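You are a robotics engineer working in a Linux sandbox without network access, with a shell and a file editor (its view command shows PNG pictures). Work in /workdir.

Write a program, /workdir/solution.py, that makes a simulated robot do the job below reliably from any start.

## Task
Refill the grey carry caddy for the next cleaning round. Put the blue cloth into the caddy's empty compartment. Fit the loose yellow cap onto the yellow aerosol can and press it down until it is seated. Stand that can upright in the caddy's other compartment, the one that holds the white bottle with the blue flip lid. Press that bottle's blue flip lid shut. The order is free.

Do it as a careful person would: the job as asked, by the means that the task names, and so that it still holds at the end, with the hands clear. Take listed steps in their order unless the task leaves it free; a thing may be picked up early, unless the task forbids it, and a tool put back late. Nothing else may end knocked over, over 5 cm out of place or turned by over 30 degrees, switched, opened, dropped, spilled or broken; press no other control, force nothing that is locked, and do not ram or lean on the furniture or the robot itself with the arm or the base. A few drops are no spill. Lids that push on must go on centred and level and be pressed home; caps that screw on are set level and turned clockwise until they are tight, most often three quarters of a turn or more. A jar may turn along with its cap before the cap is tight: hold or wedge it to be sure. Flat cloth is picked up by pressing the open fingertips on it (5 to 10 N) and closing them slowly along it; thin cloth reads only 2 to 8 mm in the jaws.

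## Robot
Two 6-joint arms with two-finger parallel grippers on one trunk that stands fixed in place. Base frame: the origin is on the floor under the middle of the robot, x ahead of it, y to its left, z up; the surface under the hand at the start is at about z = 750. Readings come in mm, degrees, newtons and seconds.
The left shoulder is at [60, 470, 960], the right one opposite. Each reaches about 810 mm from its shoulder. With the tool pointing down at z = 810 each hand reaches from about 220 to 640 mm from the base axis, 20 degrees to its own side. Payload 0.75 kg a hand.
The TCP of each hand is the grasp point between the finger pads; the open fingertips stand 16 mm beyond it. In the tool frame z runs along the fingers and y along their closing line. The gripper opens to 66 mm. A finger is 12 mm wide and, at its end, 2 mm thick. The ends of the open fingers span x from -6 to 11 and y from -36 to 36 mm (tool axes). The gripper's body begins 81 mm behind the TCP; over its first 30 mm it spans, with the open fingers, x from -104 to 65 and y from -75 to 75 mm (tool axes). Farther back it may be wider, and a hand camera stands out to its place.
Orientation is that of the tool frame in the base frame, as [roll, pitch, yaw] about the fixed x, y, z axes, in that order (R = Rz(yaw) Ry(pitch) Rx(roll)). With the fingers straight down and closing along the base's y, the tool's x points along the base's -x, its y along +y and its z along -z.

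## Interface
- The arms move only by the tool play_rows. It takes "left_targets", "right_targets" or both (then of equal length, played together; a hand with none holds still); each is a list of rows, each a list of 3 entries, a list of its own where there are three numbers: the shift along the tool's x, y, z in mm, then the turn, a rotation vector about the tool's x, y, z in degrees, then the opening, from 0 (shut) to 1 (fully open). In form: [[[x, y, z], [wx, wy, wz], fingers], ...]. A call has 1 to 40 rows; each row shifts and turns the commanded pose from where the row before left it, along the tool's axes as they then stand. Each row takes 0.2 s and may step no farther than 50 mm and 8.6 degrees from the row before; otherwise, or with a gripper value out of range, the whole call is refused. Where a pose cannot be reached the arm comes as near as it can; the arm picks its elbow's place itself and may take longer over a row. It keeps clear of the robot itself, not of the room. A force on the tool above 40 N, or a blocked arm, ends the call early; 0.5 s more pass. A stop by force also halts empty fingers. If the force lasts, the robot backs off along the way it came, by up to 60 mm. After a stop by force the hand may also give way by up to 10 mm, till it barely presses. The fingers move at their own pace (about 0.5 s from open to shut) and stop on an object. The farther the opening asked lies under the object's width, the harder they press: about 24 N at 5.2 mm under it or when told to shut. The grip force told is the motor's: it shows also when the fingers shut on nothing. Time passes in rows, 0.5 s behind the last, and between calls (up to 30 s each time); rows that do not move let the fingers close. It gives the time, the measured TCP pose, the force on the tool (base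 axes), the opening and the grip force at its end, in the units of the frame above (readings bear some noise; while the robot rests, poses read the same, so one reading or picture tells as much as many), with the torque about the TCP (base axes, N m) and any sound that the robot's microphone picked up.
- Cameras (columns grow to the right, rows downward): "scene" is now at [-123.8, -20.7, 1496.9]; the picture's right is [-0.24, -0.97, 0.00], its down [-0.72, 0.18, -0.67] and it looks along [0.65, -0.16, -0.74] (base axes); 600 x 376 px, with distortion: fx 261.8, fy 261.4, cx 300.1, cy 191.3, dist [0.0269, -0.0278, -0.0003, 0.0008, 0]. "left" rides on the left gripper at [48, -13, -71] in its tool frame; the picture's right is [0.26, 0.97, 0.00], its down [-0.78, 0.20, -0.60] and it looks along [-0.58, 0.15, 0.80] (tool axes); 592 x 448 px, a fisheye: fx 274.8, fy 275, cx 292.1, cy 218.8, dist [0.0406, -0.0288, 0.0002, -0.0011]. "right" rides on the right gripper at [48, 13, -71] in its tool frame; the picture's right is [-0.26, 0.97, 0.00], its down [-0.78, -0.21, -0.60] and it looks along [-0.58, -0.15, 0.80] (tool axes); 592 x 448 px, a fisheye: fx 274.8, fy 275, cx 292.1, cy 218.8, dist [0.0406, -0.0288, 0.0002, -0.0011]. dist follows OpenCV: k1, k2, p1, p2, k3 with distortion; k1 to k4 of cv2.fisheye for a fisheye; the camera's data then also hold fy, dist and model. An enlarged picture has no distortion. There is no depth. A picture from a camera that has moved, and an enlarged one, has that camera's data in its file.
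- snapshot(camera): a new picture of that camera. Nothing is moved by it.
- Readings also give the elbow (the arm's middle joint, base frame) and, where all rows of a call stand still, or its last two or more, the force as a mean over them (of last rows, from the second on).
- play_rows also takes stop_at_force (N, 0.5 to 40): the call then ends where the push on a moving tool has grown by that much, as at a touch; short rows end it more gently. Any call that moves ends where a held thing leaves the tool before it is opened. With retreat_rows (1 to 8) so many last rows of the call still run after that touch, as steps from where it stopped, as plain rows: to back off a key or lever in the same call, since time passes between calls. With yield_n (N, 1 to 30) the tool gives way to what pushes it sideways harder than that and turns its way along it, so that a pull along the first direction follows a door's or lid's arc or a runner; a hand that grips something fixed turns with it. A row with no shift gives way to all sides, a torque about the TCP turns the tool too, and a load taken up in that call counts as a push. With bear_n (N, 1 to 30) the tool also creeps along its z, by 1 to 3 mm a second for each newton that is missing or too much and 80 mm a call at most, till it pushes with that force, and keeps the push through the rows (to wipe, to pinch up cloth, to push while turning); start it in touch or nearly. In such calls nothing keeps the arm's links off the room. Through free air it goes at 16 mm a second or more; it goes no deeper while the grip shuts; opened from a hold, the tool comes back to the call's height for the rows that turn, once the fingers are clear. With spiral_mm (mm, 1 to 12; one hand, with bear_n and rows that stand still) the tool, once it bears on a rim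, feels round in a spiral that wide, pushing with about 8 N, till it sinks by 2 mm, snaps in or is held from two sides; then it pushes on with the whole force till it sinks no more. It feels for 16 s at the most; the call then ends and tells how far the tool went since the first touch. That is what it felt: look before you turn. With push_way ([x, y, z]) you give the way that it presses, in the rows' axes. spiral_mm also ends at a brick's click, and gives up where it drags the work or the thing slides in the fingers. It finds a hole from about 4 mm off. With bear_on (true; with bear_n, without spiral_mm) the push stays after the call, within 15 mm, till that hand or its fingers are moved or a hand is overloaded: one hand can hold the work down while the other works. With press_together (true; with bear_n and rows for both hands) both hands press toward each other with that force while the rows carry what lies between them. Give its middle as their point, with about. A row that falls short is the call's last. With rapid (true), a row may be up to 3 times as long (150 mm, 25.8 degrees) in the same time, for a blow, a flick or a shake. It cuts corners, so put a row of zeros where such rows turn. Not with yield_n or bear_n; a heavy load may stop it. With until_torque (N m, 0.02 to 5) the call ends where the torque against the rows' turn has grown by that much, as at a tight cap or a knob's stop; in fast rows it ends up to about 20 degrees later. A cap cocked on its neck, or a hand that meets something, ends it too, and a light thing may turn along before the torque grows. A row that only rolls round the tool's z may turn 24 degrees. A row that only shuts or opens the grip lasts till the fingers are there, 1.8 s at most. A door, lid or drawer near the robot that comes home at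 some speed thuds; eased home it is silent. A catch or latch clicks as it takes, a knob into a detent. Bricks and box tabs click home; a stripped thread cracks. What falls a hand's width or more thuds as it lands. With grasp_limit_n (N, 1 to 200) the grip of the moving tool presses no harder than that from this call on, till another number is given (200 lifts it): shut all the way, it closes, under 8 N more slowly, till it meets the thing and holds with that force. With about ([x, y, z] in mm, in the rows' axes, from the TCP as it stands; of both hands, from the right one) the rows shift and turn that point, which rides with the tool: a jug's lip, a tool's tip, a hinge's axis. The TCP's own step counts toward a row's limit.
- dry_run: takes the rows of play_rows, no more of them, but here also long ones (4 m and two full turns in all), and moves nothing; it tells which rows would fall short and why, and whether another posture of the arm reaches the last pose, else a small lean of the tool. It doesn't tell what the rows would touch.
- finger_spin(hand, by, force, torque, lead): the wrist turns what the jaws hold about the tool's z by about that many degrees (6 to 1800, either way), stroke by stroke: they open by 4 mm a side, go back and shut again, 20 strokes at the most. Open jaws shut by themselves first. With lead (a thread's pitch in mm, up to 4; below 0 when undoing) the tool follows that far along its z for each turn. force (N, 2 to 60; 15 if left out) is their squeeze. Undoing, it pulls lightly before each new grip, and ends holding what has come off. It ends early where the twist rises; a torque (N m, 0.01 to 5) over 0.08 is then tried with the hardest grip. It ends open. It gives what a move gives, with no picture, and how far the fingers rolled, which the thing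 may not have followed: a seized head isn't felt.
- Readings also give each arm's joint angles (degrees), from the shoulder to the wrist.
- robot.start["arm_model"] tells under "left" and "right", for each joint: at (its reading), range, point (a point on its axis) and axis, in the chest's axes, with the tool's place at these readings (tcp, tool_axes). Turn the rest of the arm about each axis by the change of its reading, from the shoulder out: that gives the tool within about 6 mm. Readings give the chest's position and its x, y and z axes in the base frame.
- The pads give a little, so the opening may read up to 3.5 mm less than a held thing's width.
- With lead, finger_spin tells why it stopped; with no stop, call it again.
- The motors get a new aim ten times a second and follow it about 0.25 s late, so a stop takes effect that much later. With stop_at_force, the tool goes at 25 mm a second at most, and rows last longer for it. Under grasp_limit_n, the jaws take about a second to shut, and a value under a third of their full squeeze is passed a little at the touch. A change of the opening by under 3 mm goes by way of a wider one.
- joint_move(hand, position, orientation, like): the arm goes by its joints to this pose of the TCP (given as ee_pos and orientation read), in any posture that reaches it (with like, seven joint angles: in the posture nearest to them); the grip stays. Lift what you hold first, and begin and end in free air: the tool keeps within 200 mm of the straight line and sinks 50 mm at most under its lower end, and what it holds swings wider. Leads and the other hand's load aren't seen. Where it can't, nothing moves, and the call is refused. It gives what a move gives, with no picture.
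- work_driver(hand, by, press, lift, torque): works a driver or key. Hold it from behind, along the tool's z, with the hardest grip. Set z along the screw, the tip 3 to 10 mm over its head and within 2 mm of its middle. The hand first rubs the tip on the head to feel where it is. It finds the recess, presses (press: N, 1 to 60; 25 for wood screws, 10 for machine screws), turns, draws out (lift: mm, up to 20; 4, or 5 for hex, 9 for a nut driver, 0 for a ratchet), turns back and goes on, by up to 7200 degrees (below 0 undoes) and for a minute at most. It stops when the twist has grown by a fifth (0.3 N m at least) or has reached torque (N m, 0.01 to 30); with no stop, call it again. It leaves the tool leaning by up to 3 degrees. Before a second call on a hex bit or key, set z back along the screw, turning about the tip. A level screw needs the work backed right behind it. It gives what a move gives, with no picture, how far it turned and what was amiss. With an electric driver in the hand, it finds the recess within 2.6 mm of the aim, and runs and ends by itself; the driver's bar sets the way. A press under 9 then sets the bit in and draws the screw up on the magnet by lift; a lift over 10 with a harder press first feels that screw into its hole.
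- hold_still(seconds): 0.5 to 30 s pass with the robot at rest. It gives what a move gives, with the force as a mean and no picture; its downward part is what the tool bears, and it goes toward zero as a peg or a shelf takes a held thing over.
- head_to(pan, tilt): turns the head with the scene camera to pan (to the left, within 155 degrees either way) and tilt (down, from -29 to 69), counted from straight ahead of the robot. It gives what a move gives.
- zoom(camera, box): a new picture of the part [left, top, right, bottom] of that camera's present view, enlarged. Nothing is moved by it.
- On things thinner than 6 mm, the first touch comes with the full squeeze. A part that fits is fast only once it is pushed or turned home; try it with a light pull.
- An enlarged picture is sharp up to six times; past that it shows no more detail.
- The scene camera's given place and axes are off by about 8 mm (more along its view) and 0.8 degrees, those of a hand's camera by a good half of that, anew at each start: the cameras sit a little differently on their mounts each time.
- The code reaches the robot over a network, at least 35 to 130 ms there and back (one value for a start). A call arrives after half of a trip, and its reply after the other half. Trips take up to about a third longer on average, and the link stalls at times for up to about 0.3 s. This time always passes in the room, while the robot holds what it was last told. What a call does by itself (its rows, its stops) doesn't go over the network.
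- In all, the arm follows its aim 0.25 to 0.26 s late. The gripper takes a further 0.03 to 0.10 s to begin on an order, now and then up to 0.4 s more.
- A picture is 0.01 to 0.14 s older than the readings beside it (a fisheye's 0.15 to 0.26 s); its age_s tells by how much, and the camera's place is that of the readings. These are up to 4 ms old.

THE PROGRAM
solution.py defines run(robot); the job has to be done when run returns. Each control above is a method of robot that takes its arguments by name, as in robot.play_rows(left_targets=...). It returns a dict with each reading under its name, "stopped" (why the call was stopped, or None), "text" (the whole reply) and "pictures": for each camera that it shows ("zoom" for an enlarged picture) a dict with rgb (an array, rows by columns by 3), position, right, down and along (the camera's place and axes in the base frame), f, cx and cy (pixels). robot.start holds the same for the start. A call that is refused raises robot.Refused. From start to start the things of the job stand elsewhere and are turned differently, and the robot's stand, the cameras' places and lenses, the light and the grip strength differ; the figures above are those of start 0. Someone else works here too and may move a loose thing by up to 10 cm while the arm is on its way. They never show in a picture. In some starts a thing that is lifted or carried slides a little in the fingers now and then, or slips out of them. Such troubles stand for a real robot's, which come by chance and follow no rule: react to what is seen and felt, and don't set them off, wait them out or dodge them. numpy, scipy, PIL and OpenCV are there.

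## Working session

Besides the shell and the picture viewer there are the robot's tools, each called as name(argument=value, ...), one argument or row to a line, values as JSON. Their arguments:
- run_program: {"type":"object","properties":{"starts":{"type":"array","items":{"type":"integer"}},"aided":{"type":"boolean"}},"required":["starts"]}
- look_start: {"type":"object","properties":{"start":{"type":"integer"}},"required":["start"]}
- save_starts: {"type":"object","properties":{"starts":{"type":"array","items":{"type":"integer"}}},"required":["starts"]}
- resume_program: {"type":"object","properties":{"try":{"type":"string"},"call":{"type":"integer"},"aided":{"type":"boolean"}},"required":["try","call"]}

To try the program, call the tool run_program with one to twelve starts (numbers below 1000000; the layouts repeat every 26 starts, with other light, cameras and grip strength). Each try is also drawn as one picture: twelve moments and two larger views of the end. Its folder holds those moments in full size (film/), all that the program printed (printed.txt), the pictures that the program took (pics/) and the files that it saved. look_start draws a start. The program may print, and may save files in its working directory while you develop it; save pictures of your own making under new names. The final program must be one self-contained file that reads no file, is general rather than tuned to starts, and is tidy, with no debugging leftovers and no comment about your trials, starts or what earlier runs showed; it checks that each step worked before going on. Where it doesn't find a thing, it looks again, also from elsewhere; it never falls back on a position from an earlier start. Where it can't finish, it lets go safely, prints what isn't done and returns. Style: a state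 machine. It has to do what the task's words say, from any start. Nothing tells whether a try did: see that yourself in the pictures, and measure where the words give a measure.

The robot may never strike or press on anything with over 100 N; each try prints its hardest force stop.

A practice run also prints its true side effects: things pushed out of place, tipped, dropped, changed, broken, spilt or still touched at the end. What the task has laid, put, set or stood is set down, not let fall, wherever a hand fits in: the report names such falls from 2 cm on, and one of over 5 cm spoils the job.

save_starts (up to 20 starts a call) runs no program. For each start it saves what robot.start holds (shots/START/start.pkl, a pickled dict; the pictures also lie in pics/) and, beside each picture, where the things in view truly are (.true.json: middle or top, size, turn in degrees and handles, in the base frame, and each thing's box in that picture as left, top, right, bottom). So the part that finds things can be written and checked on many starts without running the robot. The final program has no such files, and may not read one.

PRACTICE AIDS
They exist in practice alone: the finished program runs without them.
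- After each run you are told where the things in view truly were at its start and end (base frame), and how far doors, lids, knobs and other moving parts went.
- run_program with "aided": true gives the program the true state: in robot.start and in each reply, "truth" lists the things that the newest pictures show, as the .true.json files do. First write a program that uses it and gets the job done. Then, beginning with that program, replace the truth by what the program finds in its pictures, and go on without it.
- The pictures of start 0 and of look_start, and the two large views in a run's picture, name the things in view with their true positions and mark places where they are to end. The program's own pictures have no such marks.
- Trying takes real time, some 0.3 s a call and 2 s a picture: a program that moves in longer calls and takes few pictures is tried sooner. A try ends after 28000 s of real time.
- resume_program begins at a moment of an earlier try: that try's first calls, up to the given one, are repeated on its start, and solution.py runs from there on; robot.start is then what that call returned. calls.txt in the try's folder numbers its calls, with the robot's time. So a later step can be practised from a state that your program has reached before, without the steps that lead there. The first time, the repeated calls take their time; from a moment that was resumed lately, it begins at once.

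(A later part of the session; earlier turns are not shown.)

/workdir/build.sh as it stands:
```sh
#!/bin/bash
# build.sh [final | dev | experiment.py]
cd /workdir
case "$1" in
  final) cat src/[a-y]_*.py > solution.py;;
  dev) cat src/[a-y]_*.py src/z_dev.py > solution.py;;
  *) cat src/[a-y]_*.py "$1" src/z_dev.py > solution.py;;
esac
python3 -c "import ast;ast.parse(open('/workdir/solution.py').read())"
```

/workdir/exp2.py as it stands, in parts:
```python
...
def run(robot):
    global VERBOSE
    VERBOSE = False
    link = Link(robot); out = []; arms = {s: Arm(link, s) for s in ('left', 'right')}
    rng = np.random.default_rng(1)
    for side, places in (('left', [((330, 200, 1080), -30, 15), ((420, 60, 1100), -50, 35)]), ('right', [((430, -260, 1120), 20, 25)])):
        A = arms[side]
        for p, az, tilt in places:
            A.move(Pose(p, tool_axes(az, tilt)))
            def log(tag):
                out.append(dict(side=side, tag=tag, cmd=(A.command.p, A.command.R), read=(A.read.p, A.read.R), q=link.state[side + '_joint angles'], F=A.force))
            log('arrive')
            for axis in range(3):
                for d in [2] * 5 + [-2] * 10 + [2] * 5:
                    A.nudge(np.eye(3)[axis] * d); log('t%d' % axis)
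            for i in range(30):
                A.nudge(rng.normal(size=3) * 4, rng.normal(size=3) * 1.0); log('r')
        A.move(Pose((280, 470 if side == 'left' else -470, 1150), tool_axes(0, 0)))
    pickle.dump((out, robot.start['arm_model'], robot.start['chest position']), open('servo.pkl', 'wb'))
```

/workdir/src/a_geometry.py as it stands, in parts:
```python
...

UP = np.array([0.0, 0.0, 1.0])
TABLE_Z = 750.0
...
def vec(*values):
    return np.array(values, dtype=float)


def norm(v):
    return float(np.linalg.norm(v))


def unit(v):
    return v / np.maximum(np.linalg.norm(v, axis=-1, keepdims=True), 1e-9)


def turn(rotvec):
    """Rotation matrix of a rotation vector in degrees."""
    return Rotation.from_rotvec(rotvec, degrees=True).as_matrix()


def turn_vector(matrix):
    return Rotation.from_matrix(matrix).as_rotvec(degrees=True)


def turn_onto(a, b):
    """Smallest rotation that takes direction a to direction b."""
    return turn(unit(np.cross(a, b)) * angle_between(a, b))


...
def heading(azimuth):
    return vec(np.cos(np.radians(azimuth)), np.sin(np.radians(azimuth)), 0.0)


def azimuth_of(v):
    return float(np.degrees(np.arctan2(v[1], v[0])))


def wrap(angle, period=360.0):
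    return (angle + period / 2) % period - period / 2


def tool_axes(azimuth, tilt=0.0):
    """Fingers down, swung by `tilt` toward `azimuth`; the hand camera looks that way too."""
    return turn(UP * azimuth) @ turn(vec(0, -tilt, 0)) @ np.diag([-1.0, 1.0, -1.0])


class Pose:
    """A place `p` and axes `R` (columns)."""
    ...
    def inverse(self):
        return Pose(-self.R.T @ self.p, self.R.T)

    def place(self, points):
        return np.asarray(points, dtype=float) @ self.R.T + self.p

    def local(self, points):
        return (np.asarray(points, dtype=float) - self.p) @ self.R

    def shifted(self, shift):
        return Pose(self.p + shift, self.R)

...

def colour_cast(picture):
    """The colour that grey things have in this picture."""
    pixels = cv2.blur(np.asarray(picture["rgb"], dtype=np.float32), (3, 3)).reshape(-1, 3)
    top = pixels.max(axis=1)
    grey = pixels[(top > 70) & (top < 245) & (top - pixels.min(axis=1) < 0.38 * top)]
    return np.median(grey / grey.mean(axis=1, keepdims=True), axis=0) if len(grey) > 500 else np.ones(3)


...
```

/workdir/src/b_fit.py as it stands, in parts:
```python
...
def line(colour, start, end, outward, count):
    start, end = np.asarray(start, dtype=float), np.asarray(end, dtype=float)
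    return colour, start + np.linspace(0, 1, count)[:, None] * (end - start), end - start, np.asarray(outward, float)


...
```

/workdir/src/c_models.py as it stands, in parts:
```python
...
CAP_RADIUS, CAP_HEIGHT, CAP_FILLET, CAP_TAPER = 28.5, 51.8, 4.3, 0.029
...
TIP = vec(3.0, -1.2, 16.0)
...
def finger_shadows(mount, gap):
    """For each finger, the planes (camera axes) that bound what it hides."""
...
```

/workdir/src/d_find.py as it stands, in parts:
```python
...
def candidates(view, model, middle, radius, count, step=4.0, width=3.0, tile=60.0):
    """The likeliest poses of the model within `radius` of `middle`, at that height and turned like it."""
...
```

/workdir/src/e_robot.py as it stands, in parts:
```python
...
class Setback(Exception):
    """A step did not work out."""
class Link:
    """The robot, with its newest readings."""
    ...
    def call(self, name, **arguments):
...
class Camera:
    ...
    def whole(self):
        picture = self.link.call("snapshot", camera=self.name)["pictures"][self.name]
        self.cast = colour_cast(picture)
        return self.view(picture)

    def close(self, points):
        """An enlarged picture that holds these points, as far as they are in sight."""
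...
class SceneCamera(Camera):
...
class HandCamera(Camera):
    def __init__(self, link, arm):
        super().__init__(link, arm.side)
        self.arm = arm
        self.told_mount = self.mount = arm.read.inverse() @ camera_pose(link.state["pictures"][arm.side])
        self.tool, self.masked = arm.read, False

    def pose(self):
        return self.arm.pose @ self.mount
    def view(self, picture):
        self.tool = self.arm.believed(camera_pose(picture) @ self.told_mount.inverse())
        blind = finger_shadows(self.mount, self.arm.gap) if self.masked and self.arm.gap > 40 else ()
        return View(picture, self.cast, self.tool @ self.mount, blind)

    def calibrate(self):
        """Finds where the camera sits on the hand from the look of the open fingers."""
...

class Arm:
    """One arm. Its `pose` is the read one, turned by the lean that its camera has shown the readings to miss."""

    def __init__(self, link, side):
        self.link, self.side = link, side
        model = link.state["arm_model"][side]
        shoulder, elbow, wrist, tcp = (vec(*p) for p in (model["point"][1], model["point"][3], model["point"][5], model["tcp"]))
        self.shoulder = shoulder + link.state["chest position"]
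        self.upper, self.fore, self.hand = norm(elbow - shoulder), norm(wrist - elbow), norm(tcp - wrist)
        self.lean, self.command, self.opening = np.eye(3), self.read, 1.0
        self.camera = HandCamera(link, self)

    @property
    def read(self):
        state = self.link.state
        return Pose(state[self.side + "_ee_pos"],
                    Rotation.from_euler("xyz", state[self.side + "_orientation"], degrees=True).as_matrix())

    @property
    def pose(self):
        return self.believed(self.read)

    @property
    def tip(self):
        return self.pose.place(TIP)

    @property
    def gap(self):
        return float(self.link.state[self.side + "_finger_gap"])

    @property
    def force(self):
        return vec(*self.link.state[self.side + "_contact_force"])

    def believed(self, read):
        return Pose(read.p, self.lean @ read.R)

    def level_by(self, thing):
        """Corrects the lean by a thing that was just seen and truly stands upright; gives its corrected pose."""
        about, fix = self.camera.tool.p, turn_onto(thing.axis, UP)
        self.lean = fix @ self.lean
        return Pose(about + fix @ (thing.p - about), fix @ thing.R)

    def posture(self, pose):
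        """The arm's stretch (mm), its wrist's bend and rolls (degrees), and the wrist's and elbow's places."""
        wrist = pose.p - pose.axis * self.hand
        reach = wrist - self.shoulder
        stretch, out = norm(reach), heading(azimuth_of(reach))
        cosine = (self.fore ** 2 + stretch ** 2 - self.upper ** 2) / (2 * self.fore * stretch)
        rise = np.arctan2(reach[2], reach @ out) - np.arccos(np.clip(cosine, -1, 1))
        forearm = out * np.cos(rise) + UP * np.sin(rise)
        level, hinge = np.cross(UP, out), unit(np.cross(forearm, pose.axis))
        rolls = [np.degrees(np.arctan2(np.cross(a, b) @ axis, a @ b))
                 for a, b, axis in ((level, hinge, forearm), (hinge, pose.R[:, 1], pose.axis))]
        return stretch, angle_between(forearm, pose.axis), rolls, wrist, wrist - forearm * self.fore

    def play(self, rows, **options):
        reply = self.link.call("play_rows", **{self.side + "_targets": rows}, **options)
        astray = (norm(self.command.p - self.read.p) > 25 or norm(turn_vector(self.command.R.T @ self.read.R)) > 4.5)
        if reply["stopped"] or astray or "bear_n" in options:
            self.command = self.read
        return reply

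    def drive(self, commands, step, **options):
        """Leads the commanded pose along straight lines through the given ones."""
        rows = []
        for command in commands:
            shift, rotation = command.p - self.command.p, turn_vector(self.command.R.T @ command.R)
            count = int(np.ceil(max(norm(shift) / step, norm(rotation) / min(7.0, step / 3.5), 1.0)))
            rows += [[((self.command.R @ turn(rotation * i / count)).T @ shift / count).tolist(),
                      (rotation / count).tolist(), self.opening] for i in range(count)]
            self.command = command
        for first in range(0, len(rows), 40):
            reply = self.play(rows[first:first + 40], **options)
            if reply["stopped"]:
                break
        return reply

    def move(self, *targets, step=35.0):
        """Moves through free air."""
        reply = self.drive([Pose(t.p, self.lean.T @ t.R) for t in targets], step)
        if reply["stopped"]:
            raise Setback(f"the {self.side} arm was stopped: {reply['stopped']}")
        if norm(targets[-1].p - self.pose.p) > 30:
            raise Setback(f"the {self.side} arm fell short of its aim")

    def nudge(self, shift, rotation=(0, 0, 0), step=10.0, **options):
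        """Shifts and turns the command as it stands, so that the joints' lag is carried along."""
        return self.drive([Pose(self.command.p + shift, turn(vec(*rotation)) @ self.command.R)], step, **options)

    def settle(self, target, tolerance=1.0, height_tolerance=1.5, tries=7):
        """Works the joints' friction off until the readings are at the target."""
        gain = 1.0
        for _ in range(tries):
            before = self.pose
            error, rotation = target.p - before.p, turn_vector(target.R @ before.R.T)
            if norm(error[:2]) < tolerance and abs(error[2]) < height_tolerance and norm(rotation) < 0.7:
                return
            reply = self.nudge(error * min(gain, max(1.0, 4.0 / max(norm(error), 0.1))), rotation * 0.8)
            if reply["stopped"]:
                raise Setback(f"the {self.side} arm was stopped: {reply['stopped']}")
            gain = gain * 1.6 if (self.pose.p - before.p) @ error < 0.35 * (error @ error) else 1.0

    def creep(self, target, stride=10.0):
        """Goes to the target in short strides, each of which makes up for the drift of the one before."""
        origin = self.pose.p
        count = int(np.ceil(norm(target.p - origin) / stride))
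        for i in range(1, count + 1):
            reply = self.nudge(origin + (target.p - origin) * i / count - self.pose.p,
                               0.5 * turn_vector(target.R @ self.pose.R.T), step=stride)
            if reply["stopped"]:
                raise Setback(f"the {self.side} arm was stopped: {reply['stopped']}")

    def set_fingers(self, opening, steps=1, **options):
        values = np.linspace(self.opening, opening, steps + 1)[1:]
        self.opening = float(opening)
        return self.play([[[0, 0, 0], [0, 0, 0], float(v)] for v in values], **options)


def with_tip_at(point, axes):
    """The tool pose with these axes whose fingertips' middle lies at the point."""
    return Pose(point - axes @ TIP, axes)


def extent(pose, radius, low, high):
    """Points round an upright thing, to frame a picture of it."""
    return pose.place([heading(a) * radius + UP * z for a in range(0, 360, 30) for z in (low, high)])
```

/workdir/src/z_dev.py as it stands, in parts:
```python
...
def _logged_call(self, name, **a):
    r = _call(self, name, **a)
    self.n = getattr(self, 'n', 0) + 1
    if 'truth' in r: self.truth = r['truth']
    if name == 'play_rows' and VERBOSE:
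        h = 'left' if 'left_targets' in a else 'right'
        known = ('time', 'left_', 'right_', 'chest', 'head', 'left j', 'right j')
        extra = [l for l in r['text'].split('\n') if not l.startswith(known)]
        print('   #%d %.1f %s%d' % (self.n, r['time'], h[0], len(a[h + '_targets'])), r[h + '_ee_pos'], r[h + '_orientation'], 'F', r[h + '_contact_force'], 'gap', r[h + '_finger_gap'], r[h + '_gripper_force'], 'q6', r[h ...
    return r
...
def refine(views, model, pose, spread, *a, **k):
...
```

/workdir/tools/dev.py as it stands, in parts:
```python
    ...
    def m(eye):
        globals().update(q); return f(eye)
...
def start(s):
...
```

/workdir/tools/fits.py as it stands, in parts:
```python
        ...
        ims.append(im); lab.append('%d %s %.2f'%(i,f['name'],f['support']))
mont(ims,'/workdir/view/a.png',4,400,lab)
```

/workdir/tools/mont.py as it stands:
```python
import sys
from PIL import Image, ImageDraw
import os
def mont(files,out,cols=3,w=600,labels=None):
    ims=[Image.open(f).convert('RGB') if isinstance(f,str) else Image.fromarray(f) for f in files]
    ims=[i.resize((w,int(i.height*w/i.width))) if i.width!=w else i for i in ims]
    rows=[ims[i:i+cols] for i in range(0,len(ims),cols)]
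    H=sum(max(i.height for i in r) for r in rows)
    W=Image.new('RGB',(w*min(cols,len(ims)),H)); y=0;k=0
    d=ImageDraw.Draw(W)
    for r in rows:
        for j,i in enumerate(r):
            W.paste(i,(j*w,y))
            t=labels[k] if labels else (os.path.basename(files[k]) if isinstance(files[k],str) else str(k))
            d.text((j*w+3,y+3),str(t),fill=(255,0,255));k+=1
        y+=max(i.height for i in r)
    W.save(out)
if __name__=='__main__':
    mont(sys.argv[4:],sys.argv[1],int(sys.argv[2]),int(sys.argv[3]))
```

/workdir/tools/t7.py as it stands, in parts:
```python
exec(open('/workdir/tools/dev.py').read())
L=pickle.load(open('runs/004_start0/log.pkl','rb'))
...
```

run_program(
  starts=[3,7,11],
  aided=true,
)

```text
start 3: the program ran to its end; ended at 220 s after 275 calls; force stops 0; side effects: none; picture: runs/008_start3/film.png
truly, at the start (base frame, mm): cleaning cloth middle [370.0, -502.0, 753.0], its own corners [[232.0, -382.0, 753.0], [249.0, -638.0, 753.0], [507.0, -622.0, 754.0], [490.0, -365.0, 755.0]], 100% lying open; caddy top [381.0, -140.0, 755.0], turned -90.0 degrees; furniture polish can middle [226.0, 166.0, 847.0], turned 71.0 degrees; cream cleaner flip lid middle [532.0, -251.0, 977.0], turned to 120.0 degrees (shut 0.0, open 150.0); cream cleaner middle [498.0, -250.0, 857.0], turned -90.0 degrees; carry caddy middle [440.0, -140.0, 856.0], turned -90.0 degrees
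truly, at the end (base frame, mm): cleaning cloth middle [370.0, -502.0, 753.0], its own corners [[232.0, -382.0, 753.0], [249.0, -638.0, 753.0], [507.0, -622.0, 754.0], [490.0, -365.0, 755.0]], 100% lying open; caddy top [381.0, -140.0, 755.0], turned -90.0 degrees; furniture polish can middle [226.0, 166.0, 847.0], turned 71.0 degrees; cream cleaner flip lid middle [532.0, -251.0, 977.0], turned to 120.0 degrees (shut 0.0, open 150.0); cream cleaner middle [498.0, -250.0, 857.0], turned -90.0 degrees
truly, parts that move: cream cleaner flip lid turns from 0 (shut) to 150 (open) degrees: 120 at the start, 120 to 120 on the way, 120 at the end

start 7: the program ran to its end; ended at 229 s after 275 calls; force stops 0; side effects: none; picture: runs/008_start7/film.png
truly, at the start (base frame, mm): cleaning cloth middle [320.0, -452.0, 753.0], its own corners [[182.0, -332.0, 753.0], [199.0, -588.0, 753.0], [457.0, -572.0, 754.0], [440.0, -315.0, 755.0]], 100% lying open; caddy top [331.0, -90.0, 755.0], turned -90.0 degrees; furniture polish can middle [282.0, 311.0, 847.0], turned 121.0 degrees; cream cleaner flip lid middle [482.0, -201.0, 977.0], turned to 120.0 degrees (shut 0.0, open 150.0); cream cleaner middle [448.0, -200.0, 857.0], turned -90.0 degrees; carry caddy middle [390.0, -90.0, 856.0], turned -90.0 degrees; lid middle [370.0, 270.0, 776.0], turned -90.0 degrees; spare bin bag middle [508.0, 125.0, 761.0]
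truly, at the end (base frame, mm): cleaning cloth middle [320.0, -452.0, 753.0], its own corners [[182.0, -332.0, 753.0], [199.0, -588.0, 753.0], [457.0, -572.0, 754.0], [440.0, -315.0, 755.0]], 100% lying open; caddy top [331.0, -90.0, 755.0], turned -90.0 degrees; furniture polish can middle [282.0, 311.0, 847.0], turned 121.0 degrees; cream cleaner flip lid middle [482.0, -201.0, 977.0], turned to 120.0 degrees (shut 0.0, open 150.0); lid middle [370.0, 270.0, 776.0], turned -90.0 degrees; cream cleaner middle [448.0, -200.0, 857.0], turned -90.0 degrees
truly, parts that move: cream cleaner flip lid turns from 0 (shut) to 150 (open) degrees: 120 at the start, 120 to 120 on the way, 120 at the end; spray bottle trigger turns from 0 (shut) to 20 (open) degrees: -0 at the start, -0 to -0 on the way, -0 at the end

start 11: the program ran to its end; ended at 236 s after 275 calls; force stops 0; side effects: none; picture: runs/008_start11/film.png
truly, at the start (base frame, mm): cleaning cloth middle [370.0, -452.0, 753.0], its own corners [[232.0, -332.0, 753.0], [249.0, -588.0, 753.0], [507.0, -572.0, 754.0], [490.0, -315.0, 755.0]], 100% lying open; caddy top [381.0, -90.0, 755.0], turned -90.0 degrees; furniture polish can middle [260.0, 129.0, 847.0], turned -20.0 degrees; cream cleaner flip lid middle [532.0, -201.0, 977.0], turned to 120.0 degrees (shut 0.0, open 150.0); cream cleaner middle [498.0, -200.0, 857.0], turned -90.0 degrees; carry caddy middle [440.0, -90.0, 856.0], turned -90.0 degrees; lid middle [420.0, 270.0, 776.0], turned -90.0 degrees
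truly, at the end (base frame, mm): cleaning cloth middle [370.0, -452.0, 753.0], its own corners [[232.0, -332.0, 753.0], [249.0, -588.0, 753.0], [507.0, -572.0, 754.0], [490.0, -315.0, 755.0]], 100% lying open; caddy top [381.0, -90.0, 755.0], turned -90.0 degrees; furniture polish can middle [260.0, 129.0, 847.0], turned -20.0 degrees; cream cleaner flip lid middle [532.0, -201.0, 977.0], turned to 120.0 degrees (shut 0.0, open 150.0); lid middle [420.0, 270.0, 776.0], turned -90.0 degrees
truly, parts that move: cream cleaner flip lid turns from 0 (shut) to 150 (open) degrees: 120 at the start, 120 to 120 on the way, 120 at the end; spray bottle trigger turns from 0 (shut) to 20 (open) degrees: -0 at the start, -0 to -0 on the way, -0 at the end
```

```bash
cd /workdir && cat > tools/servo.py <<'EOF'
exec(open('/workdir/tools/dev.py').read())
import matplotlib; matplotlib.use('Agg'); import matplotlib.pyplot as plt
JO=[0,1,3,4,5,6]
def fk(m,q,chest):
    T=Pose((0,0,0)); cols=[]
    for j in JO:
        p,a=T.place(m['point'][j]),T.R@unit(vec(*m['axis'][j])); cols.append((p,a))
        R=turn(a*(q[j]-m['at'][j])); T=Pose(p-R@p,R)@T
    u,_,v=np.linalg.svd(np.array(m['tool_axes']).T)
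    tool=T@Pose(m['tcp'],u@v)
    J=np.array([np.r_[np.radians(np.cross(a,tool.p-p)),a] for p,a in cols]).T
    return tool.shifted(chest),J
fig,ax=plt.subplots(6,3,figsize=(18,12))
for c,s in enumerate((3,7,11)):
    out,am,chest=pickle.load(open(f'/workdir/runs/008_start{s}/servo.pkl','rb'))
    E=[];Q=[];D=[];F=[]
    for o in out:
        tool,J=fk(am[o['side']],o['q'],vec(*chest)); rd=Pose(*o['read']); cm=Pose(*o['cmd'])
        D.append(np.r_[tool.p-rd.p,turn_vector(tool.R@rd.R.T)])
        E.append(np.linalg.solve(J,np.r_[cm.p-rd.p,turn_vector(cm.R@rd.R.T)])); Q.append(np.array(o['q'])[JO]); F.append(J.T@np.r_[o['F'],0,0,0])
    E,Q,D=map(np.array,(E,Q,D)); print(s,'fk err',np.abs(D).max(0))
    dQ=np.diff(Q,axis=0,prepend=Q[:1])
    for j in range(6):
        ax[j,c].scatter(range(len(E)),E[:,j],c=np.where(dQ[:,j]>.15,'r',np.where(dQ[:,j]<-.15,'b','0.6')),s=10); ax[j,c].grid()
plt.tight_layout(); plt.savefig('/workdir/view/a.png',dpi=80)
EOF
python3 tools/servo.py
```

```text
Traceback (most recent call last):
  File "/workdir/tools/servo.py", line 2, in <module>
    import matplotlib; matplotlib.use('Agg'); import matplotlib.pyplot as plt
    ^^^^^^^^^^^^^^^^^
ModuleNotFoundError: No module named 'matplotlib'
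```

View /workdir/view/a.png

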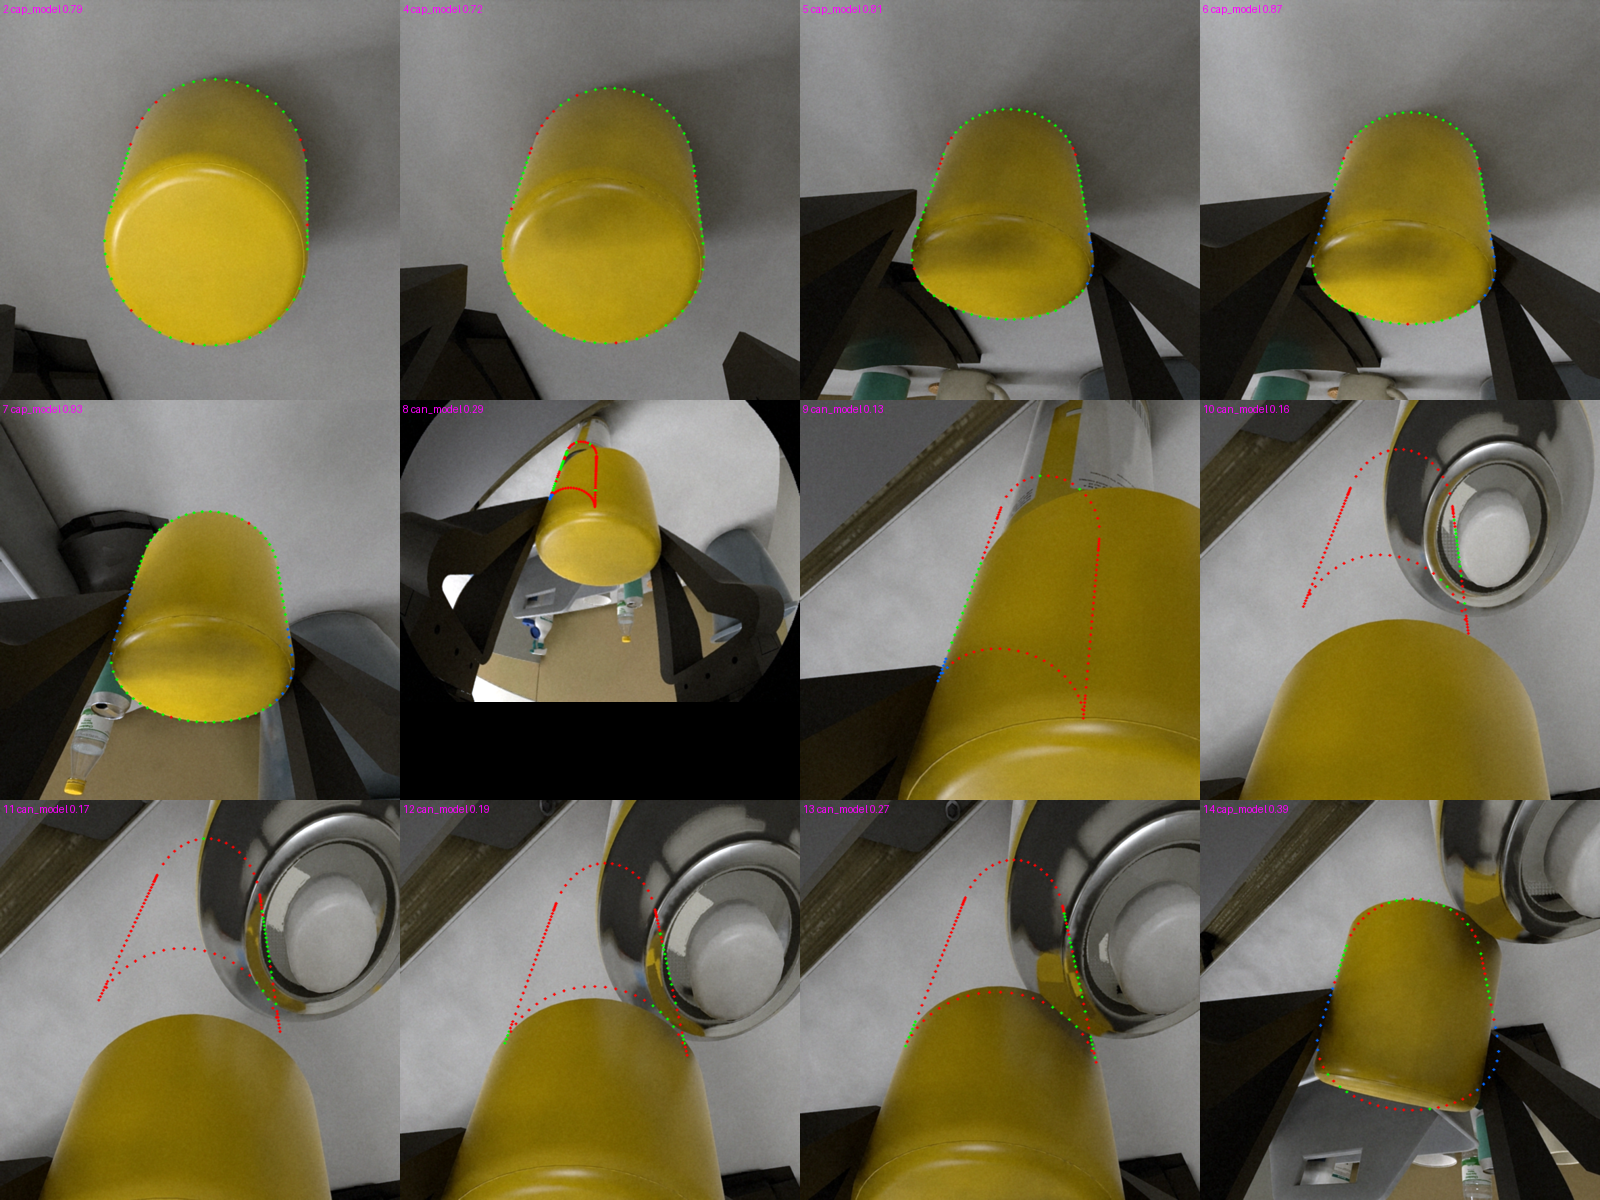

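```bash
cd /workdir && python3 - <<'EOF'
s=open('tools/servo.py').read()
s=s.replace("import matplotlib; matplotlib.use('Agg'); import matplotlib.pyplot as plt\n","")
s=s.replace("fig,ax=plt.subplots(6,3,figsize=(18,12))","IM=np.full((900,1500,3),255,np.uint8)")
a=s.index("        ax[j,c]")
s=s[:a]+'''        for k in (-1,-.5,0,.5,1): cv2.line(IM,(c*500,int(j*150+75-k*45)),(c*500+490,int(j*150+75-k*45)),(120,120,120) if k==0 else (215,215,215),1)
        for i in range(len(E)): cv2.circle(IM,(int(c*500+5+i*1.77),int(j*150+75-np.clip(E[i,j],-1.6,1.6)*45)),2,(0,0,255) if dQ[i,j]>.15 else (255,0,0) if dQ[i,j]<-.15 else (150,150,150),-1)
cv2.imwrite('/workdir/view/p.png',IM)
'''
open('tools/servo.py','w').write(s)
EOF
python3 tools/servo.py
```

```text
3 fk err [0.72 0.65 0.94 0.14 0.16 0.16]
7 fk err [0.56 0.65 0.85 0.17 0.13 0.13]
11 fk err [0.77 0.59 0.97 0.12 0.14 0.15]
```

View /workdir/view/p.png

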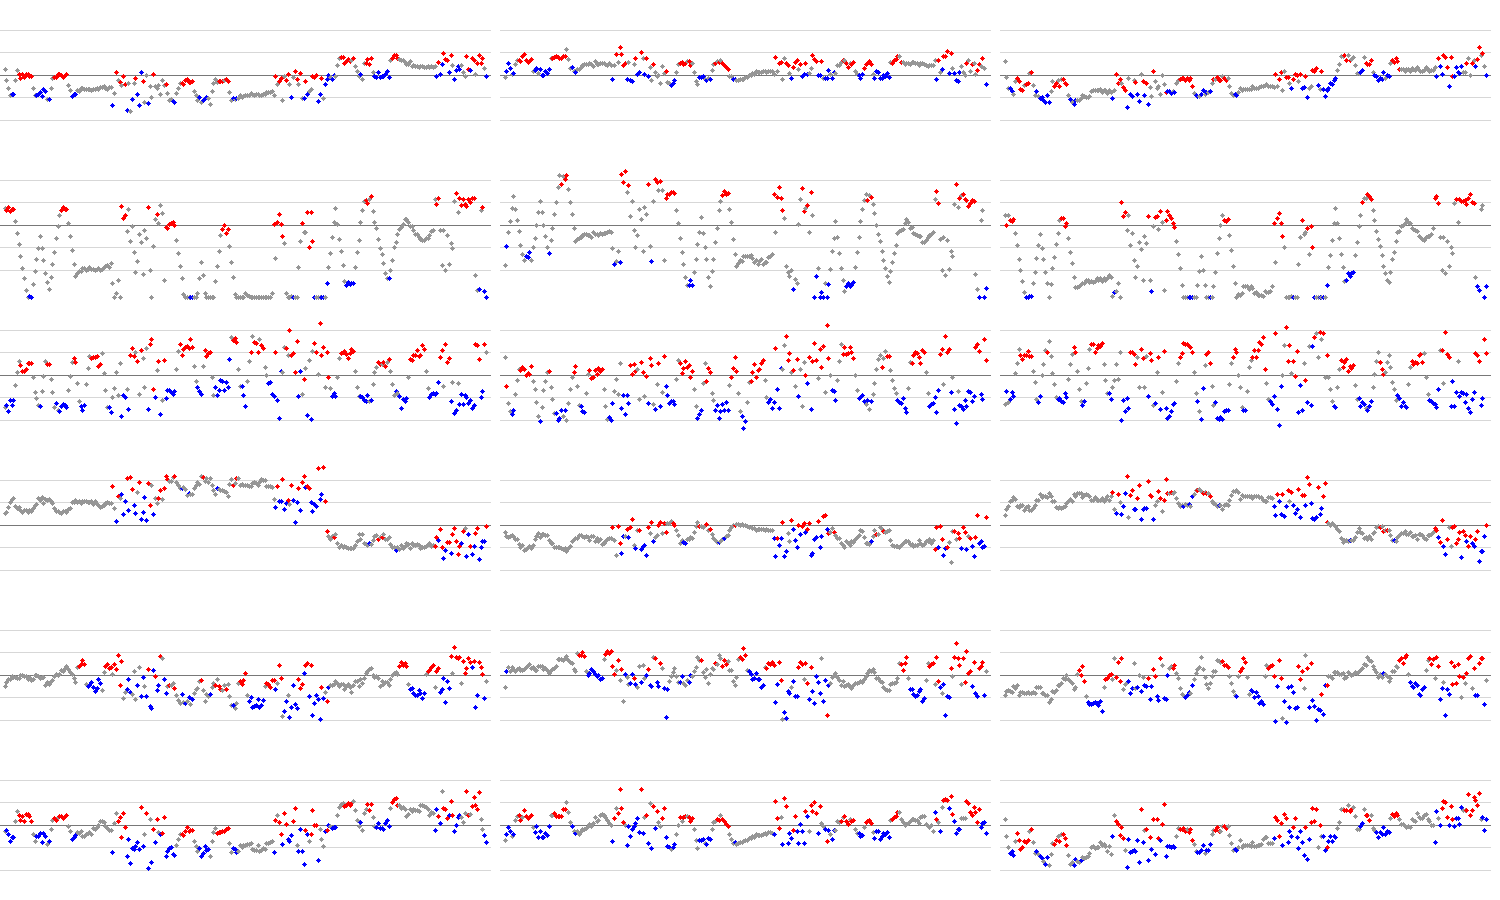

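```bash
cd /workdir && cat >> tools/servo.py <<'EOF'
for s in (3,7,11):
    out,am,chest=pickle.load(open(f'/workdir/runs/008_start{s}/servo.pkl','rb'))
    for g in range(3):
        E=[];F=[];Q=[]
        for o in out[g*91:(g+1)*91]:
            tool,J=fk(am[o['side']],o['q'],vec(*chest)); rd=Pose(*o['read']); cm=Pose(*o['cmd'])
            E.append(np.linalg.solve(J,np.r_[cm.p-rd.p,turn_vector(cm.R@rd.R.T)])); F.append(J.T@np.r_[o['F'],0,0,0]*57.3/1000); Q.append(np.array(o['q'])[JO])
        E,F,Q=map(np.array,(E,F,Q)); dQ=np.diff(Q,axis=0,prepend=Q[:1])
        k=[np.polyfit(E[:61,j],F[:61,j],1)[0]*57.3 for j in range(3)]
        W=[];al=[]
        for j in range(6):
            m=np.abs(dQ[:,j])>.15
            c=np.linalg.lstsq(np.c_[np.ones(m.sum()),np.sign(dQ[m,j])/2,dQ[m,j]],E[m,j],rcond=None)[0]; W.append(c[1]); al.append(c[2])
        print(s,g,'k Nm/rad',np.array(k),'W',np.array(W),'alpha',np.array(al))
EOF
python3 tools/servo.py
```

```text
3 fk err [0.72 0.65 0.94 0.14 0.16 0.16]
7 fk err [0.56 0.65 0.85 0.17 0.13 0.13]
11 fk err [0.77 0.59 0.97 0.12 0.14 0.15]
3 0 k Nm/rad [-127.7    53.39 -527.91] W [0.39 1.88 0.84 0.38 0.25 0.46] alpha [0.05 0.03 0.17 0.07 0.18 0.07]
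3 1 k Nm/rad [-184.91   62.66 -612.51] W [0.46 2.3  0.79 0.47 0.38 0.54] alpha [-0.08  0.16  0.1  -0.02  0.06 -0.06]
3 2 k Nm/rad [-132.33   79.42 -531.88] W [0.31 1.84 0.87 0.08 0.53 0.43] alpha [0.02 0.05 0.06 0.08 0.04 0.01]
7 0 k Nm/rad [-131.35   81.86 -494.91] W [0.29 1.73 0.86 0.4  0.4  0.37] alpha [ 0.05 -0.03  0.03  0.01 -0.    0.06]
7 1 k Nm/rad [-124.46   77.43 -603.04] W [0.32 1.98 0.79 0.38 0.43 0.51] alpha [ 0.03  0.11  0.07  0.02  0.06 -0.01]
7 2 k Nm/rad [-120.61   77.91 -520.06] W [0.25 1.9  1.   0.24 0.62 0.3 ] alpha [0.09 0.08 0.05 0.06 0.02 0.05]
11 0 k Nm/rad [ -90.73   63.49 -518.82] W [0.33 1.69 1.01 0.28 0.45 0.38] alpha [0.02 0.04 0.06 0.07 0.07 0.05]
11 1 k Nm/rad [-156.47  102.45 -509.98] W [0.28 2.21 1.08 0.36 0.59 0.44] alpha [0.08 0.14 0.1  0.03 0.06 0.01]
11 2 k Nm/rad [-126.68   93.64 -575.34] W [0.31 1.81 0.85 0.26 0.49 0.44] alpha [ 0.03  0.01  0.05  0.02  0.06 -0.01]
```

```bash
cd /workdir && python3 - <<'EOF'
s=open('src/e_robot.py').read()
a=s.index('class Arm:'); b=s.index('def with_tip_at')
new='''class Arm:
    """One arm. Its `pose` is the read one, turned by the lean that its camera has shown the readings to miss.

    Each joint trails its command by a `sag` and by a `slack`, which friction keeps within a band."""

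    BAND = vec(0.3, 1.75, 0.85, 0.25, 0.38, 0.35)

    def __init__(self, link, side):
        self.link, self.side = link, side
        model = link.robot.start["arm_model"][side]
        shoulder, elbow, wrist = (vec(*model["point"][joint]) for joint in (1, 3, 5))
        self.shoulder = shoulder + link.state["chest position"]
        self.upper, self.fore, self.hand = norm(elbow - shoulder), norm(wrist - elbow), norm(model["tcp"] - wrist)
        self.lean, self.opening = np.eye(3), 1.0
        self.command, self.sag, self.slack = self.read, np.zeros(6), np.zeros(6)
        self.camera = HandCamera(link, self)

    @property
    def read(self):
        state = self.link.state
        return Pose(state[self.side + "_ee_pos"],
                    Rotation.from_euler("xyz", state[self.side + "_orientation"], degrees=True).as_matrix())

    @property
    def pose(self):
        return self.believed(self.read)

    @property
    def tip(self):
        return self.pose.place(TIP)

    @property
    def gap(self):
        return float(self.link.state[self.side + "_finger_gap"])

    @property
    def force(self):
        return vec(*self.link.state[self.side + "_contact_force"])

    def believed(self, read):
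        return Pose(read.p, self.lean @ read.R)

    def level_by(self, thing):
        """Corrects the lean by a thing that was just seen and truly stands upright; gives its corrected pose."""
        about, fix = self.camera.tool.p, turn_onto(thing.axis, UP)
        self.lean = fix @ self.lean
        return Pose(about + fix @ (thing.p - about), fix @ thing.R)

    def joints(self, pose):
        """Pan, upper arm's dip, elbow's fold, forearm's roll, wrist's bend and hand's roll at this pose."""
        reach = pose.p - pose.axis * self.hand - self.shoulder
        cosine = (reach @ reach - self.upper ** 2 - self.fore ** 2) / (2 * self.upper * self.fore)
        fold = np.arccos(np.clip(cosine, -1, 1))
        dip = -np.arctan2(reach[2], norm(reach[:2])) - np.arctan2(self.fore * np.sin(fold), self.upper + self.fore * np.cos(fold))
        pan, dip, fold = azimuth_of(reach), np.degrees(dip), np.degrees(fold)
        m = (turn(UP * pan) @ turn(LEFT * (dip + fold))).T @ pose.R @ turn(LEFT * -90)
        wrist = np.arctan2([m[1, 0], np.hypot(m[0, 1], m[0, 2]), m[0, 1]], [-m[2, 0], m[0, 0], m[0, 2]])
        return np.concatenate([[pan, dip, fold], np.degrees(wrist)])

    def links(self, joints):
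        """The elbow's and the wrist's places and the tool's pose at these joint angles."""
        pan, dip, fold, roll, bend, spin = joints
        upper = turn(UP * pan) @ turn(LEFT * dip)
        fore = upper @ turn(LEFT * fold)
        axes = fore @ turn(AHEAD * roll) @ turn(LEFT * bend) @ turn(AHEAD * spin) @ turn(LEFT * 90)
        elbow = self.shoulder + upper[:, 0] * self.upper
        wrist = elbow + fore[:, 0] * self.fore
        return elbow, wrist, Pose(wrist + axes[:, 2] * self.hand, axes)

    def play(self, rows, **options):
        reply = self.link.call("play_rows", **{self.side + "_targets": rows}, **options)
        if reply["stopped"] or "bear_n" in options:
            self.rebase()
        return reply

    def rebase(self):
        self.command, self.sag, self.slack = self.read, np.zeros(6), np.zeros(6)

    def drive(self, commands, rest=1, **options):
        """Plays the commanded poses, one a row where the limits of a row allow it."""
        rows = []
        for command in commands:
            for pose in between(self.command, command, 48.0, 8.3):
                step = self.command.inverse() @ pose
                rows.append([step.p.tolist(), turn_vector(step.R).tolist(), self.opening])
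                self.command = pose
        rows += [[[0, 0, 0], [0, 0, 0], self.opening]] * rest
        for first in range(0, len(rows), 40):
            reply = self.play(rows[first:first + 40], **options)
            if reply["stopped"]:
                break
        return reply

    def lead(self, targets, step, **options):
        """Leads the hand along straight lines through the targets, with the command ahead by the joints' lag."""
        pose, commands = self.read, []
        angles = self.joints(pose)
        for target in targets:
            path = between(pose, Pose(target.p, self.lean.T @ target.R), step, min(6.5, step / 3.5))
            for pose in path:
                change = wrap(self.joints(pose) - angles)
                angles = angles + change
                self.slack = np.where(np.abs(change) * len(path) > 0.04, np.sign(change) * self.BAND / 2, self.slack)
                commands.append(self.links(angles + self.sag + self.slack)[2])
        return self.drive(commands, **options)

    def move(self, *targets, step=30.0):
        """Moves through free air."""
        reply = self.lead(targets, step)
        if reply["stopped"]:
            raise Setback(f"the {self.side} arm was stopped: {reply['stopped']}")
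        if norm(targets[-1].p - self.pose.p) > 25:
            self.rebase()
            raise Setback(f"the {self.side} arm fell short of its aim")
        self.sag = wrap(self.joints(self.command) - self.joints(self.read)) - self.slack

    def settle(self, target, tolerance=0.8, step=12.0, tries=5):
        """Moves until the readings are at the target."""
        for _ in range(tries):
            if norm(target.p - self.pose.p) < tolerance and norm(turn_vector(target.R @ self.pose.R.T)) < 0.6 * tolerance:
                return
            self.move(target, step=step)

    def set_fingers(self, opening, steps=1, **options):
        values = np.linspace(self.opening, opening, steps + 1)[1:]
        self.opening = float(opening)
        return self.play([[[0, 0, 0], [0, 0, 0], float(v)] for v in values], **options)


def between(start, end, step, turn_step):
    """Evenly spaced poses that lead from start to end."""
    shift, rotation = end.p - start.p, turn_vector(end.R @ start.R.T)
    count = int(np.ceil(max(norm(shift) / step, norm(rotation) / turn_step, 1.0)))
    return [Pose(start.p + shift * share, turn(rotation * share) @ start.R) for share in np.arange(1, count + 1) / count]


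'''
s=s[:a]+new+s[b:]
s=s.replace('''        self.tool, self.masked = arm.read, False
''','''        self.tool, self.masked = arm.read, False
        self.load = None
''').replace('''        blind = finger_shadows(self.mount, self.arm.gap) if self.masked and self.arm.gap > 40 else ()
''','''        blind = finger_shadows(self.mount, self.arm.gap) if self.masked and self.arm.gap > 40 else []
        if self.load is not None:
            blind.append(shadow(self.mount.local(self.load)))
''')
open('src/e_robot.py','w').write(s)
s=open('src/a_geometry.py').read()
s=s.replace("UP = np.array([0.0, 0.0, 1.0])","AHEAD, LEFT, UP = np.eye(3)")
s=s.replace('''def colour_cast(picture):''','''def shadow(points):
    """The planes that bound what a convex thing hides from a camera, in whose axes its points are given."""
    rays = unit(points)
    corners = rays[cv2.convexHull((rays[:, :2] / rays[:, 2:]).astype(np.float32), returnPoints=False).ravel()]
    normals = unit(np.cross(corners, np.roll(corners, 1, axis=0)))
    return -normals * np.sign(normals @ rays.mean(axis=0))[:, None]


def colour_cast(picture):''')
open('src/a_geometry.py','w').write(s)
s=open('src/z_dev.py').read()
s=s.replace("known = ('time', 'left_', 'right_', 'chest', 'head', 'left j', 'right j')","known = ('time', 'left_', 'right_', 'chest', 'head', 'left j', 'right j')")
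s=s.replace("'F', r[h + '_contact_force'], 'gap'","'F', r[h + '_contact_force'], 'M', r[h + '_moment'], 'gap'")
open('src/z_dev.py','w').write(s)
EOF
cat > exp1.py <<'EOF'


def look(arm, model, guess, radius, low, high, search=0, tilt=2.0):
    views = []
    if search:
        views.append(arm.camera.whole())
        guess = candidates(views[0], model, guess, search, 1)[0][0]
        guess = refine(views, model, guess, (20, 20, 12, tilt, tilt, .01), (10, 8, 6, 4, 3)).pose
    views.append(arm.camera.close(extent(guess, radius + 12, low - 10, high + 10)))
    return refine(views, model, guess, (20, 20, 12, tilt, tilt, .01))


def run(robot):
    link = Link(robot); scene = SceneCamera(link); L, R = Arm(link, 'left'), Arm(link, 'right')
    T = {t['name']: t for t in robot.start['truth']}
    cad = vec(*T['carry caddy']['centre'][:2], 750); cap = Pose(cad + [-20, 360, 0]); can = Pose(vec(*T['furniture polish can']['centre'][:2], 750))
    link.call('head_to', pan=0, tilt=52); scene.whole()
    TILT = 8
    az = -20; A = tool_axes(az, TILT)
    def go(t, **k):
        L.settle(t, **k); print('  err', L.pose.p - t.p)
    L.move(with_tip_at(cap.p + UP * 260 - heading(az) * 30, A), with_tip_at(cap.p + UP * 130 - heading(az) * 30, A))
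    print('calib', L.camera.calibrate(), L.camera.mount.p)
    cap = L.level_by(look(L, cap_model, cap, 29, 0, 52, 60, 4).pose)
    go(with_tip_at(cap.p + UP * 66, A))
    cap = L.level_by(look(L, cap_model, cap, 29, 0, 52, 20).pose)
    go(with_tip_at(cap.p + UP * 62, A))
    go(with_tip_at(cap.p + UP * 24 + heading(az) * 1, A))
    f = look(L, cap_model, cap, 29, 0, 52); cap = L.level_by(f.pose); print('cap - tip', cap.p - L.tip)
    L.set_fingers(0.0)
    L.move(L.pose.shifted(UP * 250), step=25)
    f = look(L, cap_model, cap.shifted(UP * 250), 29, 0, 52); held = L.camera.tool.inverse() @ f.pose; print('held', held.p, held.axis * 57.3)
    L.camera.load = extent(held, CAP_RADIUS + 1, 0, CAP_HEIGHT)
    def pose_for(bottom, az):
        axes = tool_axes(az, TILT); axes = turn_onto(axes @ held.axis, UP) @ axes
        return Pose(bottom - axes @ held.p, axes)
    az = -45
    L.move(pose_for(can.p + UP * 250 + heading(az + 90) * 85 - heading(az) * 20, az))
    can = L.level_by(look(L, can_model, can, 29, 0, 165, 60, 4).pose)
    go(pose_for(can.p + UP * 215 + heading(az + 90) * 60 - heading(az) * 10, az))
    can = L.level_by(look(L, can_model, can, 29, 0, 165, 15).pose)
    go(pose_for(can.p + UP * 215 + heading(az - 90) * 70 - heading(az) * 10, az))
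    f = look(L, can_model, can, 29, 0, 165, 15); print('other side', L.level_by(f.pose).p - can.p)
    go(pose_for(can.p + UP * 215 + heading(az) * 30, az)); L.camera.close(extent(can, 40, 160, 200))
    for z in (205, 185, 175):
        t = pose_for(can.p + UP * z, az); go(t)
        f = look(L, can_model, can, 29, 0, 165, tilt=1); print('can', f.pose.p - can.p)
        scene.close(extent(can, 50, 100, 260))
    for i in range(18):
        r = L.lead([pose_for(can.p + UP * (173 - 2.5 * i), az)], 5)
        print('cap bottom', (L.pose @ held).p - can.p, 'lag', wrap(L.joints(L.command) - L.joints(L.read)) - L.sag - L.slack)
        if L.force[2] > 32 or r['stopped']: break
        if i % 4 == 3: scene.close(extent(can, 50, 100, 260))
    L.camera.load = None
    f = look(L, cap_model, L.pose @ held, 29, 0, 52); h2 = L.camera.tool.inverse() @ f.pose; print('held', h2.p, h2.axis * 57.3)
    L.lead([L.pose], 10)
    L.set_fingers(1.0)
    L.move(L.pose.shifted(UP * 80), step=20)
    scene.close(extent(can, 50, 0, 260))
    L.move(with_tip_at(can.p + UP * 230 - heading(az) * 80, tool_axes(az, 25)))
    look(L, capped_can_model, can, 29, 0, 215, 15); look(L, cap_model, can.shifted(UP * 160), 29, 0, 52)
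EOF
./build.sh exp1.py && python3 - <<'EOF'
exec(open('/workdir/tools/dev.py').read())
d,T=start(3)
class Rb: start=d
link=Link(Rb()); L=Arm(link,'left')
print(L.joints(L.read), d['left_joint angles'])
for p,az,t in (((330,200,1080),-30,15),((420,60,1000),-70,35)):
    P=Pose(p,tool_axes(az,t)); q=L.joints(P); Q=L.links(q)[2]; print(q,Q.p-P.p,turn_vector(Q.R@P.R.T))
EOF
```

```text
[  0.1  -98.16  79.7    0.   108.86   0.1 ] [-0.1, -19.4, 0.0, 90.9, 0.0, 108.9, -0.2]
[-47.32 -83.97  82.28   4.53  77.37 -17.76] [ 0. -0.  0.] [-0. -0.  0.]
[-43.31 -61.15  73.51 -20.46  47.47  36.54] [-0.  0.  0.] [-0. -0. -0.]
```

run_program(
  starts=[3],
  aided=true,
)

```text
start 3: the program ran to its end; ended at 75 s after 85 calls; force stops 0; side effects: none; picture: runs/009_start3/film.png
truly, at the start (base frame, mm): cleaning cloth middle [370.0, -502.0, 753.0], its own corners [[232.0, -382.0, 753.0], [249.0, -638.0, 753.0], [507.0, -622.0, 754.0], [490.0, -365.0, 755.0]], 100% lying open; caddy top [381.0, -140.0, 755.0], turned -90.0 degrees; furniture polish can middle [226.0, 166.0, 847.0], turned 71.0 degrees; cream cleaner flip lid middle [532.0, -251.0, 977.0], turned to 120.0 degrees (shut 0.0, open 150.0); cream cleaner middle [498.0, -250.0, 857.0], turned -90.0 degrees; carry caddy middle [440.0, -140.0, 856.0], turned -90.0 degrees
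truly, at the end (base frame, mm): cleaning cloth middle [370.0, -502.0, 753.0], its own corners [[232.0, -382.0, 753.0], [249.0, -638.0, 753.0], [507.0, -622.0, 754.0], [490.0, -365.0, 755.0]], 100% lying open; caddy top [381.0, -140.0, 755.0], turned -90.0 degrees; furniture polish can middle [227.0, 165.0, 847.0], turned 72.0 degrees; cream cleaner flip lid middle [532.0, -251.0, 977.0], turned to 120.0 degrees (shut 0.0, open 150.0); lid middle [227.0, 165.0, 940.0], turned -115.0 degrees; cream cleaner middle [498.0, -250.0, 857.0], turned -90.0 degrees; carry caddy middle [440.0, -140.0, 856.0], turned -90.0 degrees
truly, parts that move: cream cleaner flip lid turns from 0 (shut) to 150 (open) degrees: 120 at the start, 120 to 120 on the way, 120 at the end
233.1, 154.3, 949.4] [-179.3, 11.0, 135.1] F [-0.1, -3.5, 25.1] M [0.45, 0.1, -0.03] gap 55.9 29.5 q6 56.5  
cap bottom [  3.1  -5.7 161.2] lag [ 0.   1.6  0.5 -0.1  0.3  0.1]
   #68 60.2 l5 [234.1, 153.7, 948.9] [-179.1, 11.3, 135.0] F [-0.9, -1.3, 25.2] M [0.37, 0.29, 0.11] gap 55.9 28.8 q6 56.0  
cap bottom [  4.1  -6.5 160.7] lag [-0.2  1.8  0.7  0.1  0.4 -0.3]
   #70 61.8 l5 [233.9, 153.5, 947.5] [-179.1, 11.4, 135.0] F [-0.8, 0.9, 24.7] M [0.2, -0.04, 0.02] gap 55.9 29.6 q6 55.6  
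cap bottom [  4.   -6.8 159.3] lag [-0.1  1.9  0.7  0.   0.3 -0.2]
   #71 63.4 l5 [234.0, 153.5, 944.7] [-179.2, 11.2, 135.0] F [-1.8, 0.4, 24.9] M [0.26, 0.05, 0.01] gap 55.9 29.1 q6 55.3  
cap bottom [  4.   -6.6 156.5] lag [-0.1  1.8  0.9  0.   0.  -0.2]
   #72 64.9 l5 [233.9, 153.4, 942.8] [-179.2, 11.3, 135.0] F [-0.4, 0.9, 26.6] M [0.17, -0.01, -0.02] gap 55.9 29.5 q6 54.9  
cap bottom [  4.   -6.8 154.6] lag [-0.   1.9  0.9 -0.   0.  -0.1]
   #73 66.5 l5 [233.8, 153.2, 939.9] [-179.2, 11.3, 135.0] F [-2.5, 1.0, 25.3] M [0.27, 0.03, 0.01] gap 56.0 28.6 q6 54.3  
cap bottom [  3.9  -7.  151.7] lag [-0.   1.9  0.8 -0.1  0.1 -0.1]
   #75 68.1 l5 [233.4, 153.4, 935.8] [-179.2, 11.1, 135.0] F [-2.4, 1.3, 24.5] M [0.19, 0.05, -0.02] gap 55.9 29.3 q6 53.7  
cap bottom [  3.4  -6.7 147.6] lag [ 0.   1.7  0.7  0.   0.2 -0.1]
   #76 69.7 l5 [233.1, 153.7, 933.2] [-179.2, 11.3, 134.9] F [-0.3, 0.3, 26.1] M [0.41, 0.28, 0.08] gap 55.9 28.9 q6 53.0  
cap bottom [  3.2  -6.5 145. ] lag [ 0.1  1.9  0.4 -0.1  0.5 -0.1]
      fit16 cap_model [230.3 155.5 891.4] tilt [ -1.   -3.2 -25. ] sup 0.51 vis 0.84 from [231.8 152.1 892.9]
held [10.5 -0.5 40.4] [ -6.7  -1.8 -56.9]
   #78 70.7 l2 [233.1, 153.8, 933.2] [-179.3, 11.3, 134.9] F [0.1, 0.3, 7.3] M [0.03, -0.07, -0.03] gap 55.9 29.4 q6 53.0  
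   #79 71.7 l1 [232.8, 154.1, 932.3] [-179.3, 11.1, 134.9] F [-1.3, 2.5, 3.4] M [-0.1, -0.03, 0.01] gap 66.0 0.0 q6 53.0  
   #80 73.2 l5 [231.6, 154.4, 1011.9] [-179.6, 10.8, 134.7] F [0.5, -0.8, -9.8] M [-0.23, -0.24, 0.01] gap 66.0 0.0 q6 68.8  
   #82 74.8 l5 [170.5, 219.1, 995.6] [-179.5, 27.0, 135.4] F [5.9, -11.9, 4.5] M [0.27, 0.15, 0.06] gap 66.0 0.1 q6 52.8  
      fit17 capped_can_model [227.3 156.4 754.5] tilt [-1.4 -0.1 -0. ] sup 0.61 vis 1.00 from [240.7 150.6 747.9]
      fit18 capped_can_model [224.8 160.6 755.7] tilt [-0.6  0.3  0. ] sup 0.52 vis 1.00 from [227.3 156.4 754.5]
      fit19 cap_model [227.2 160.8 915.1] tilt [-0.1  0.4 -0. ] sup 0.88 vis 1.00 from [228.7 158.6 907.9]
```

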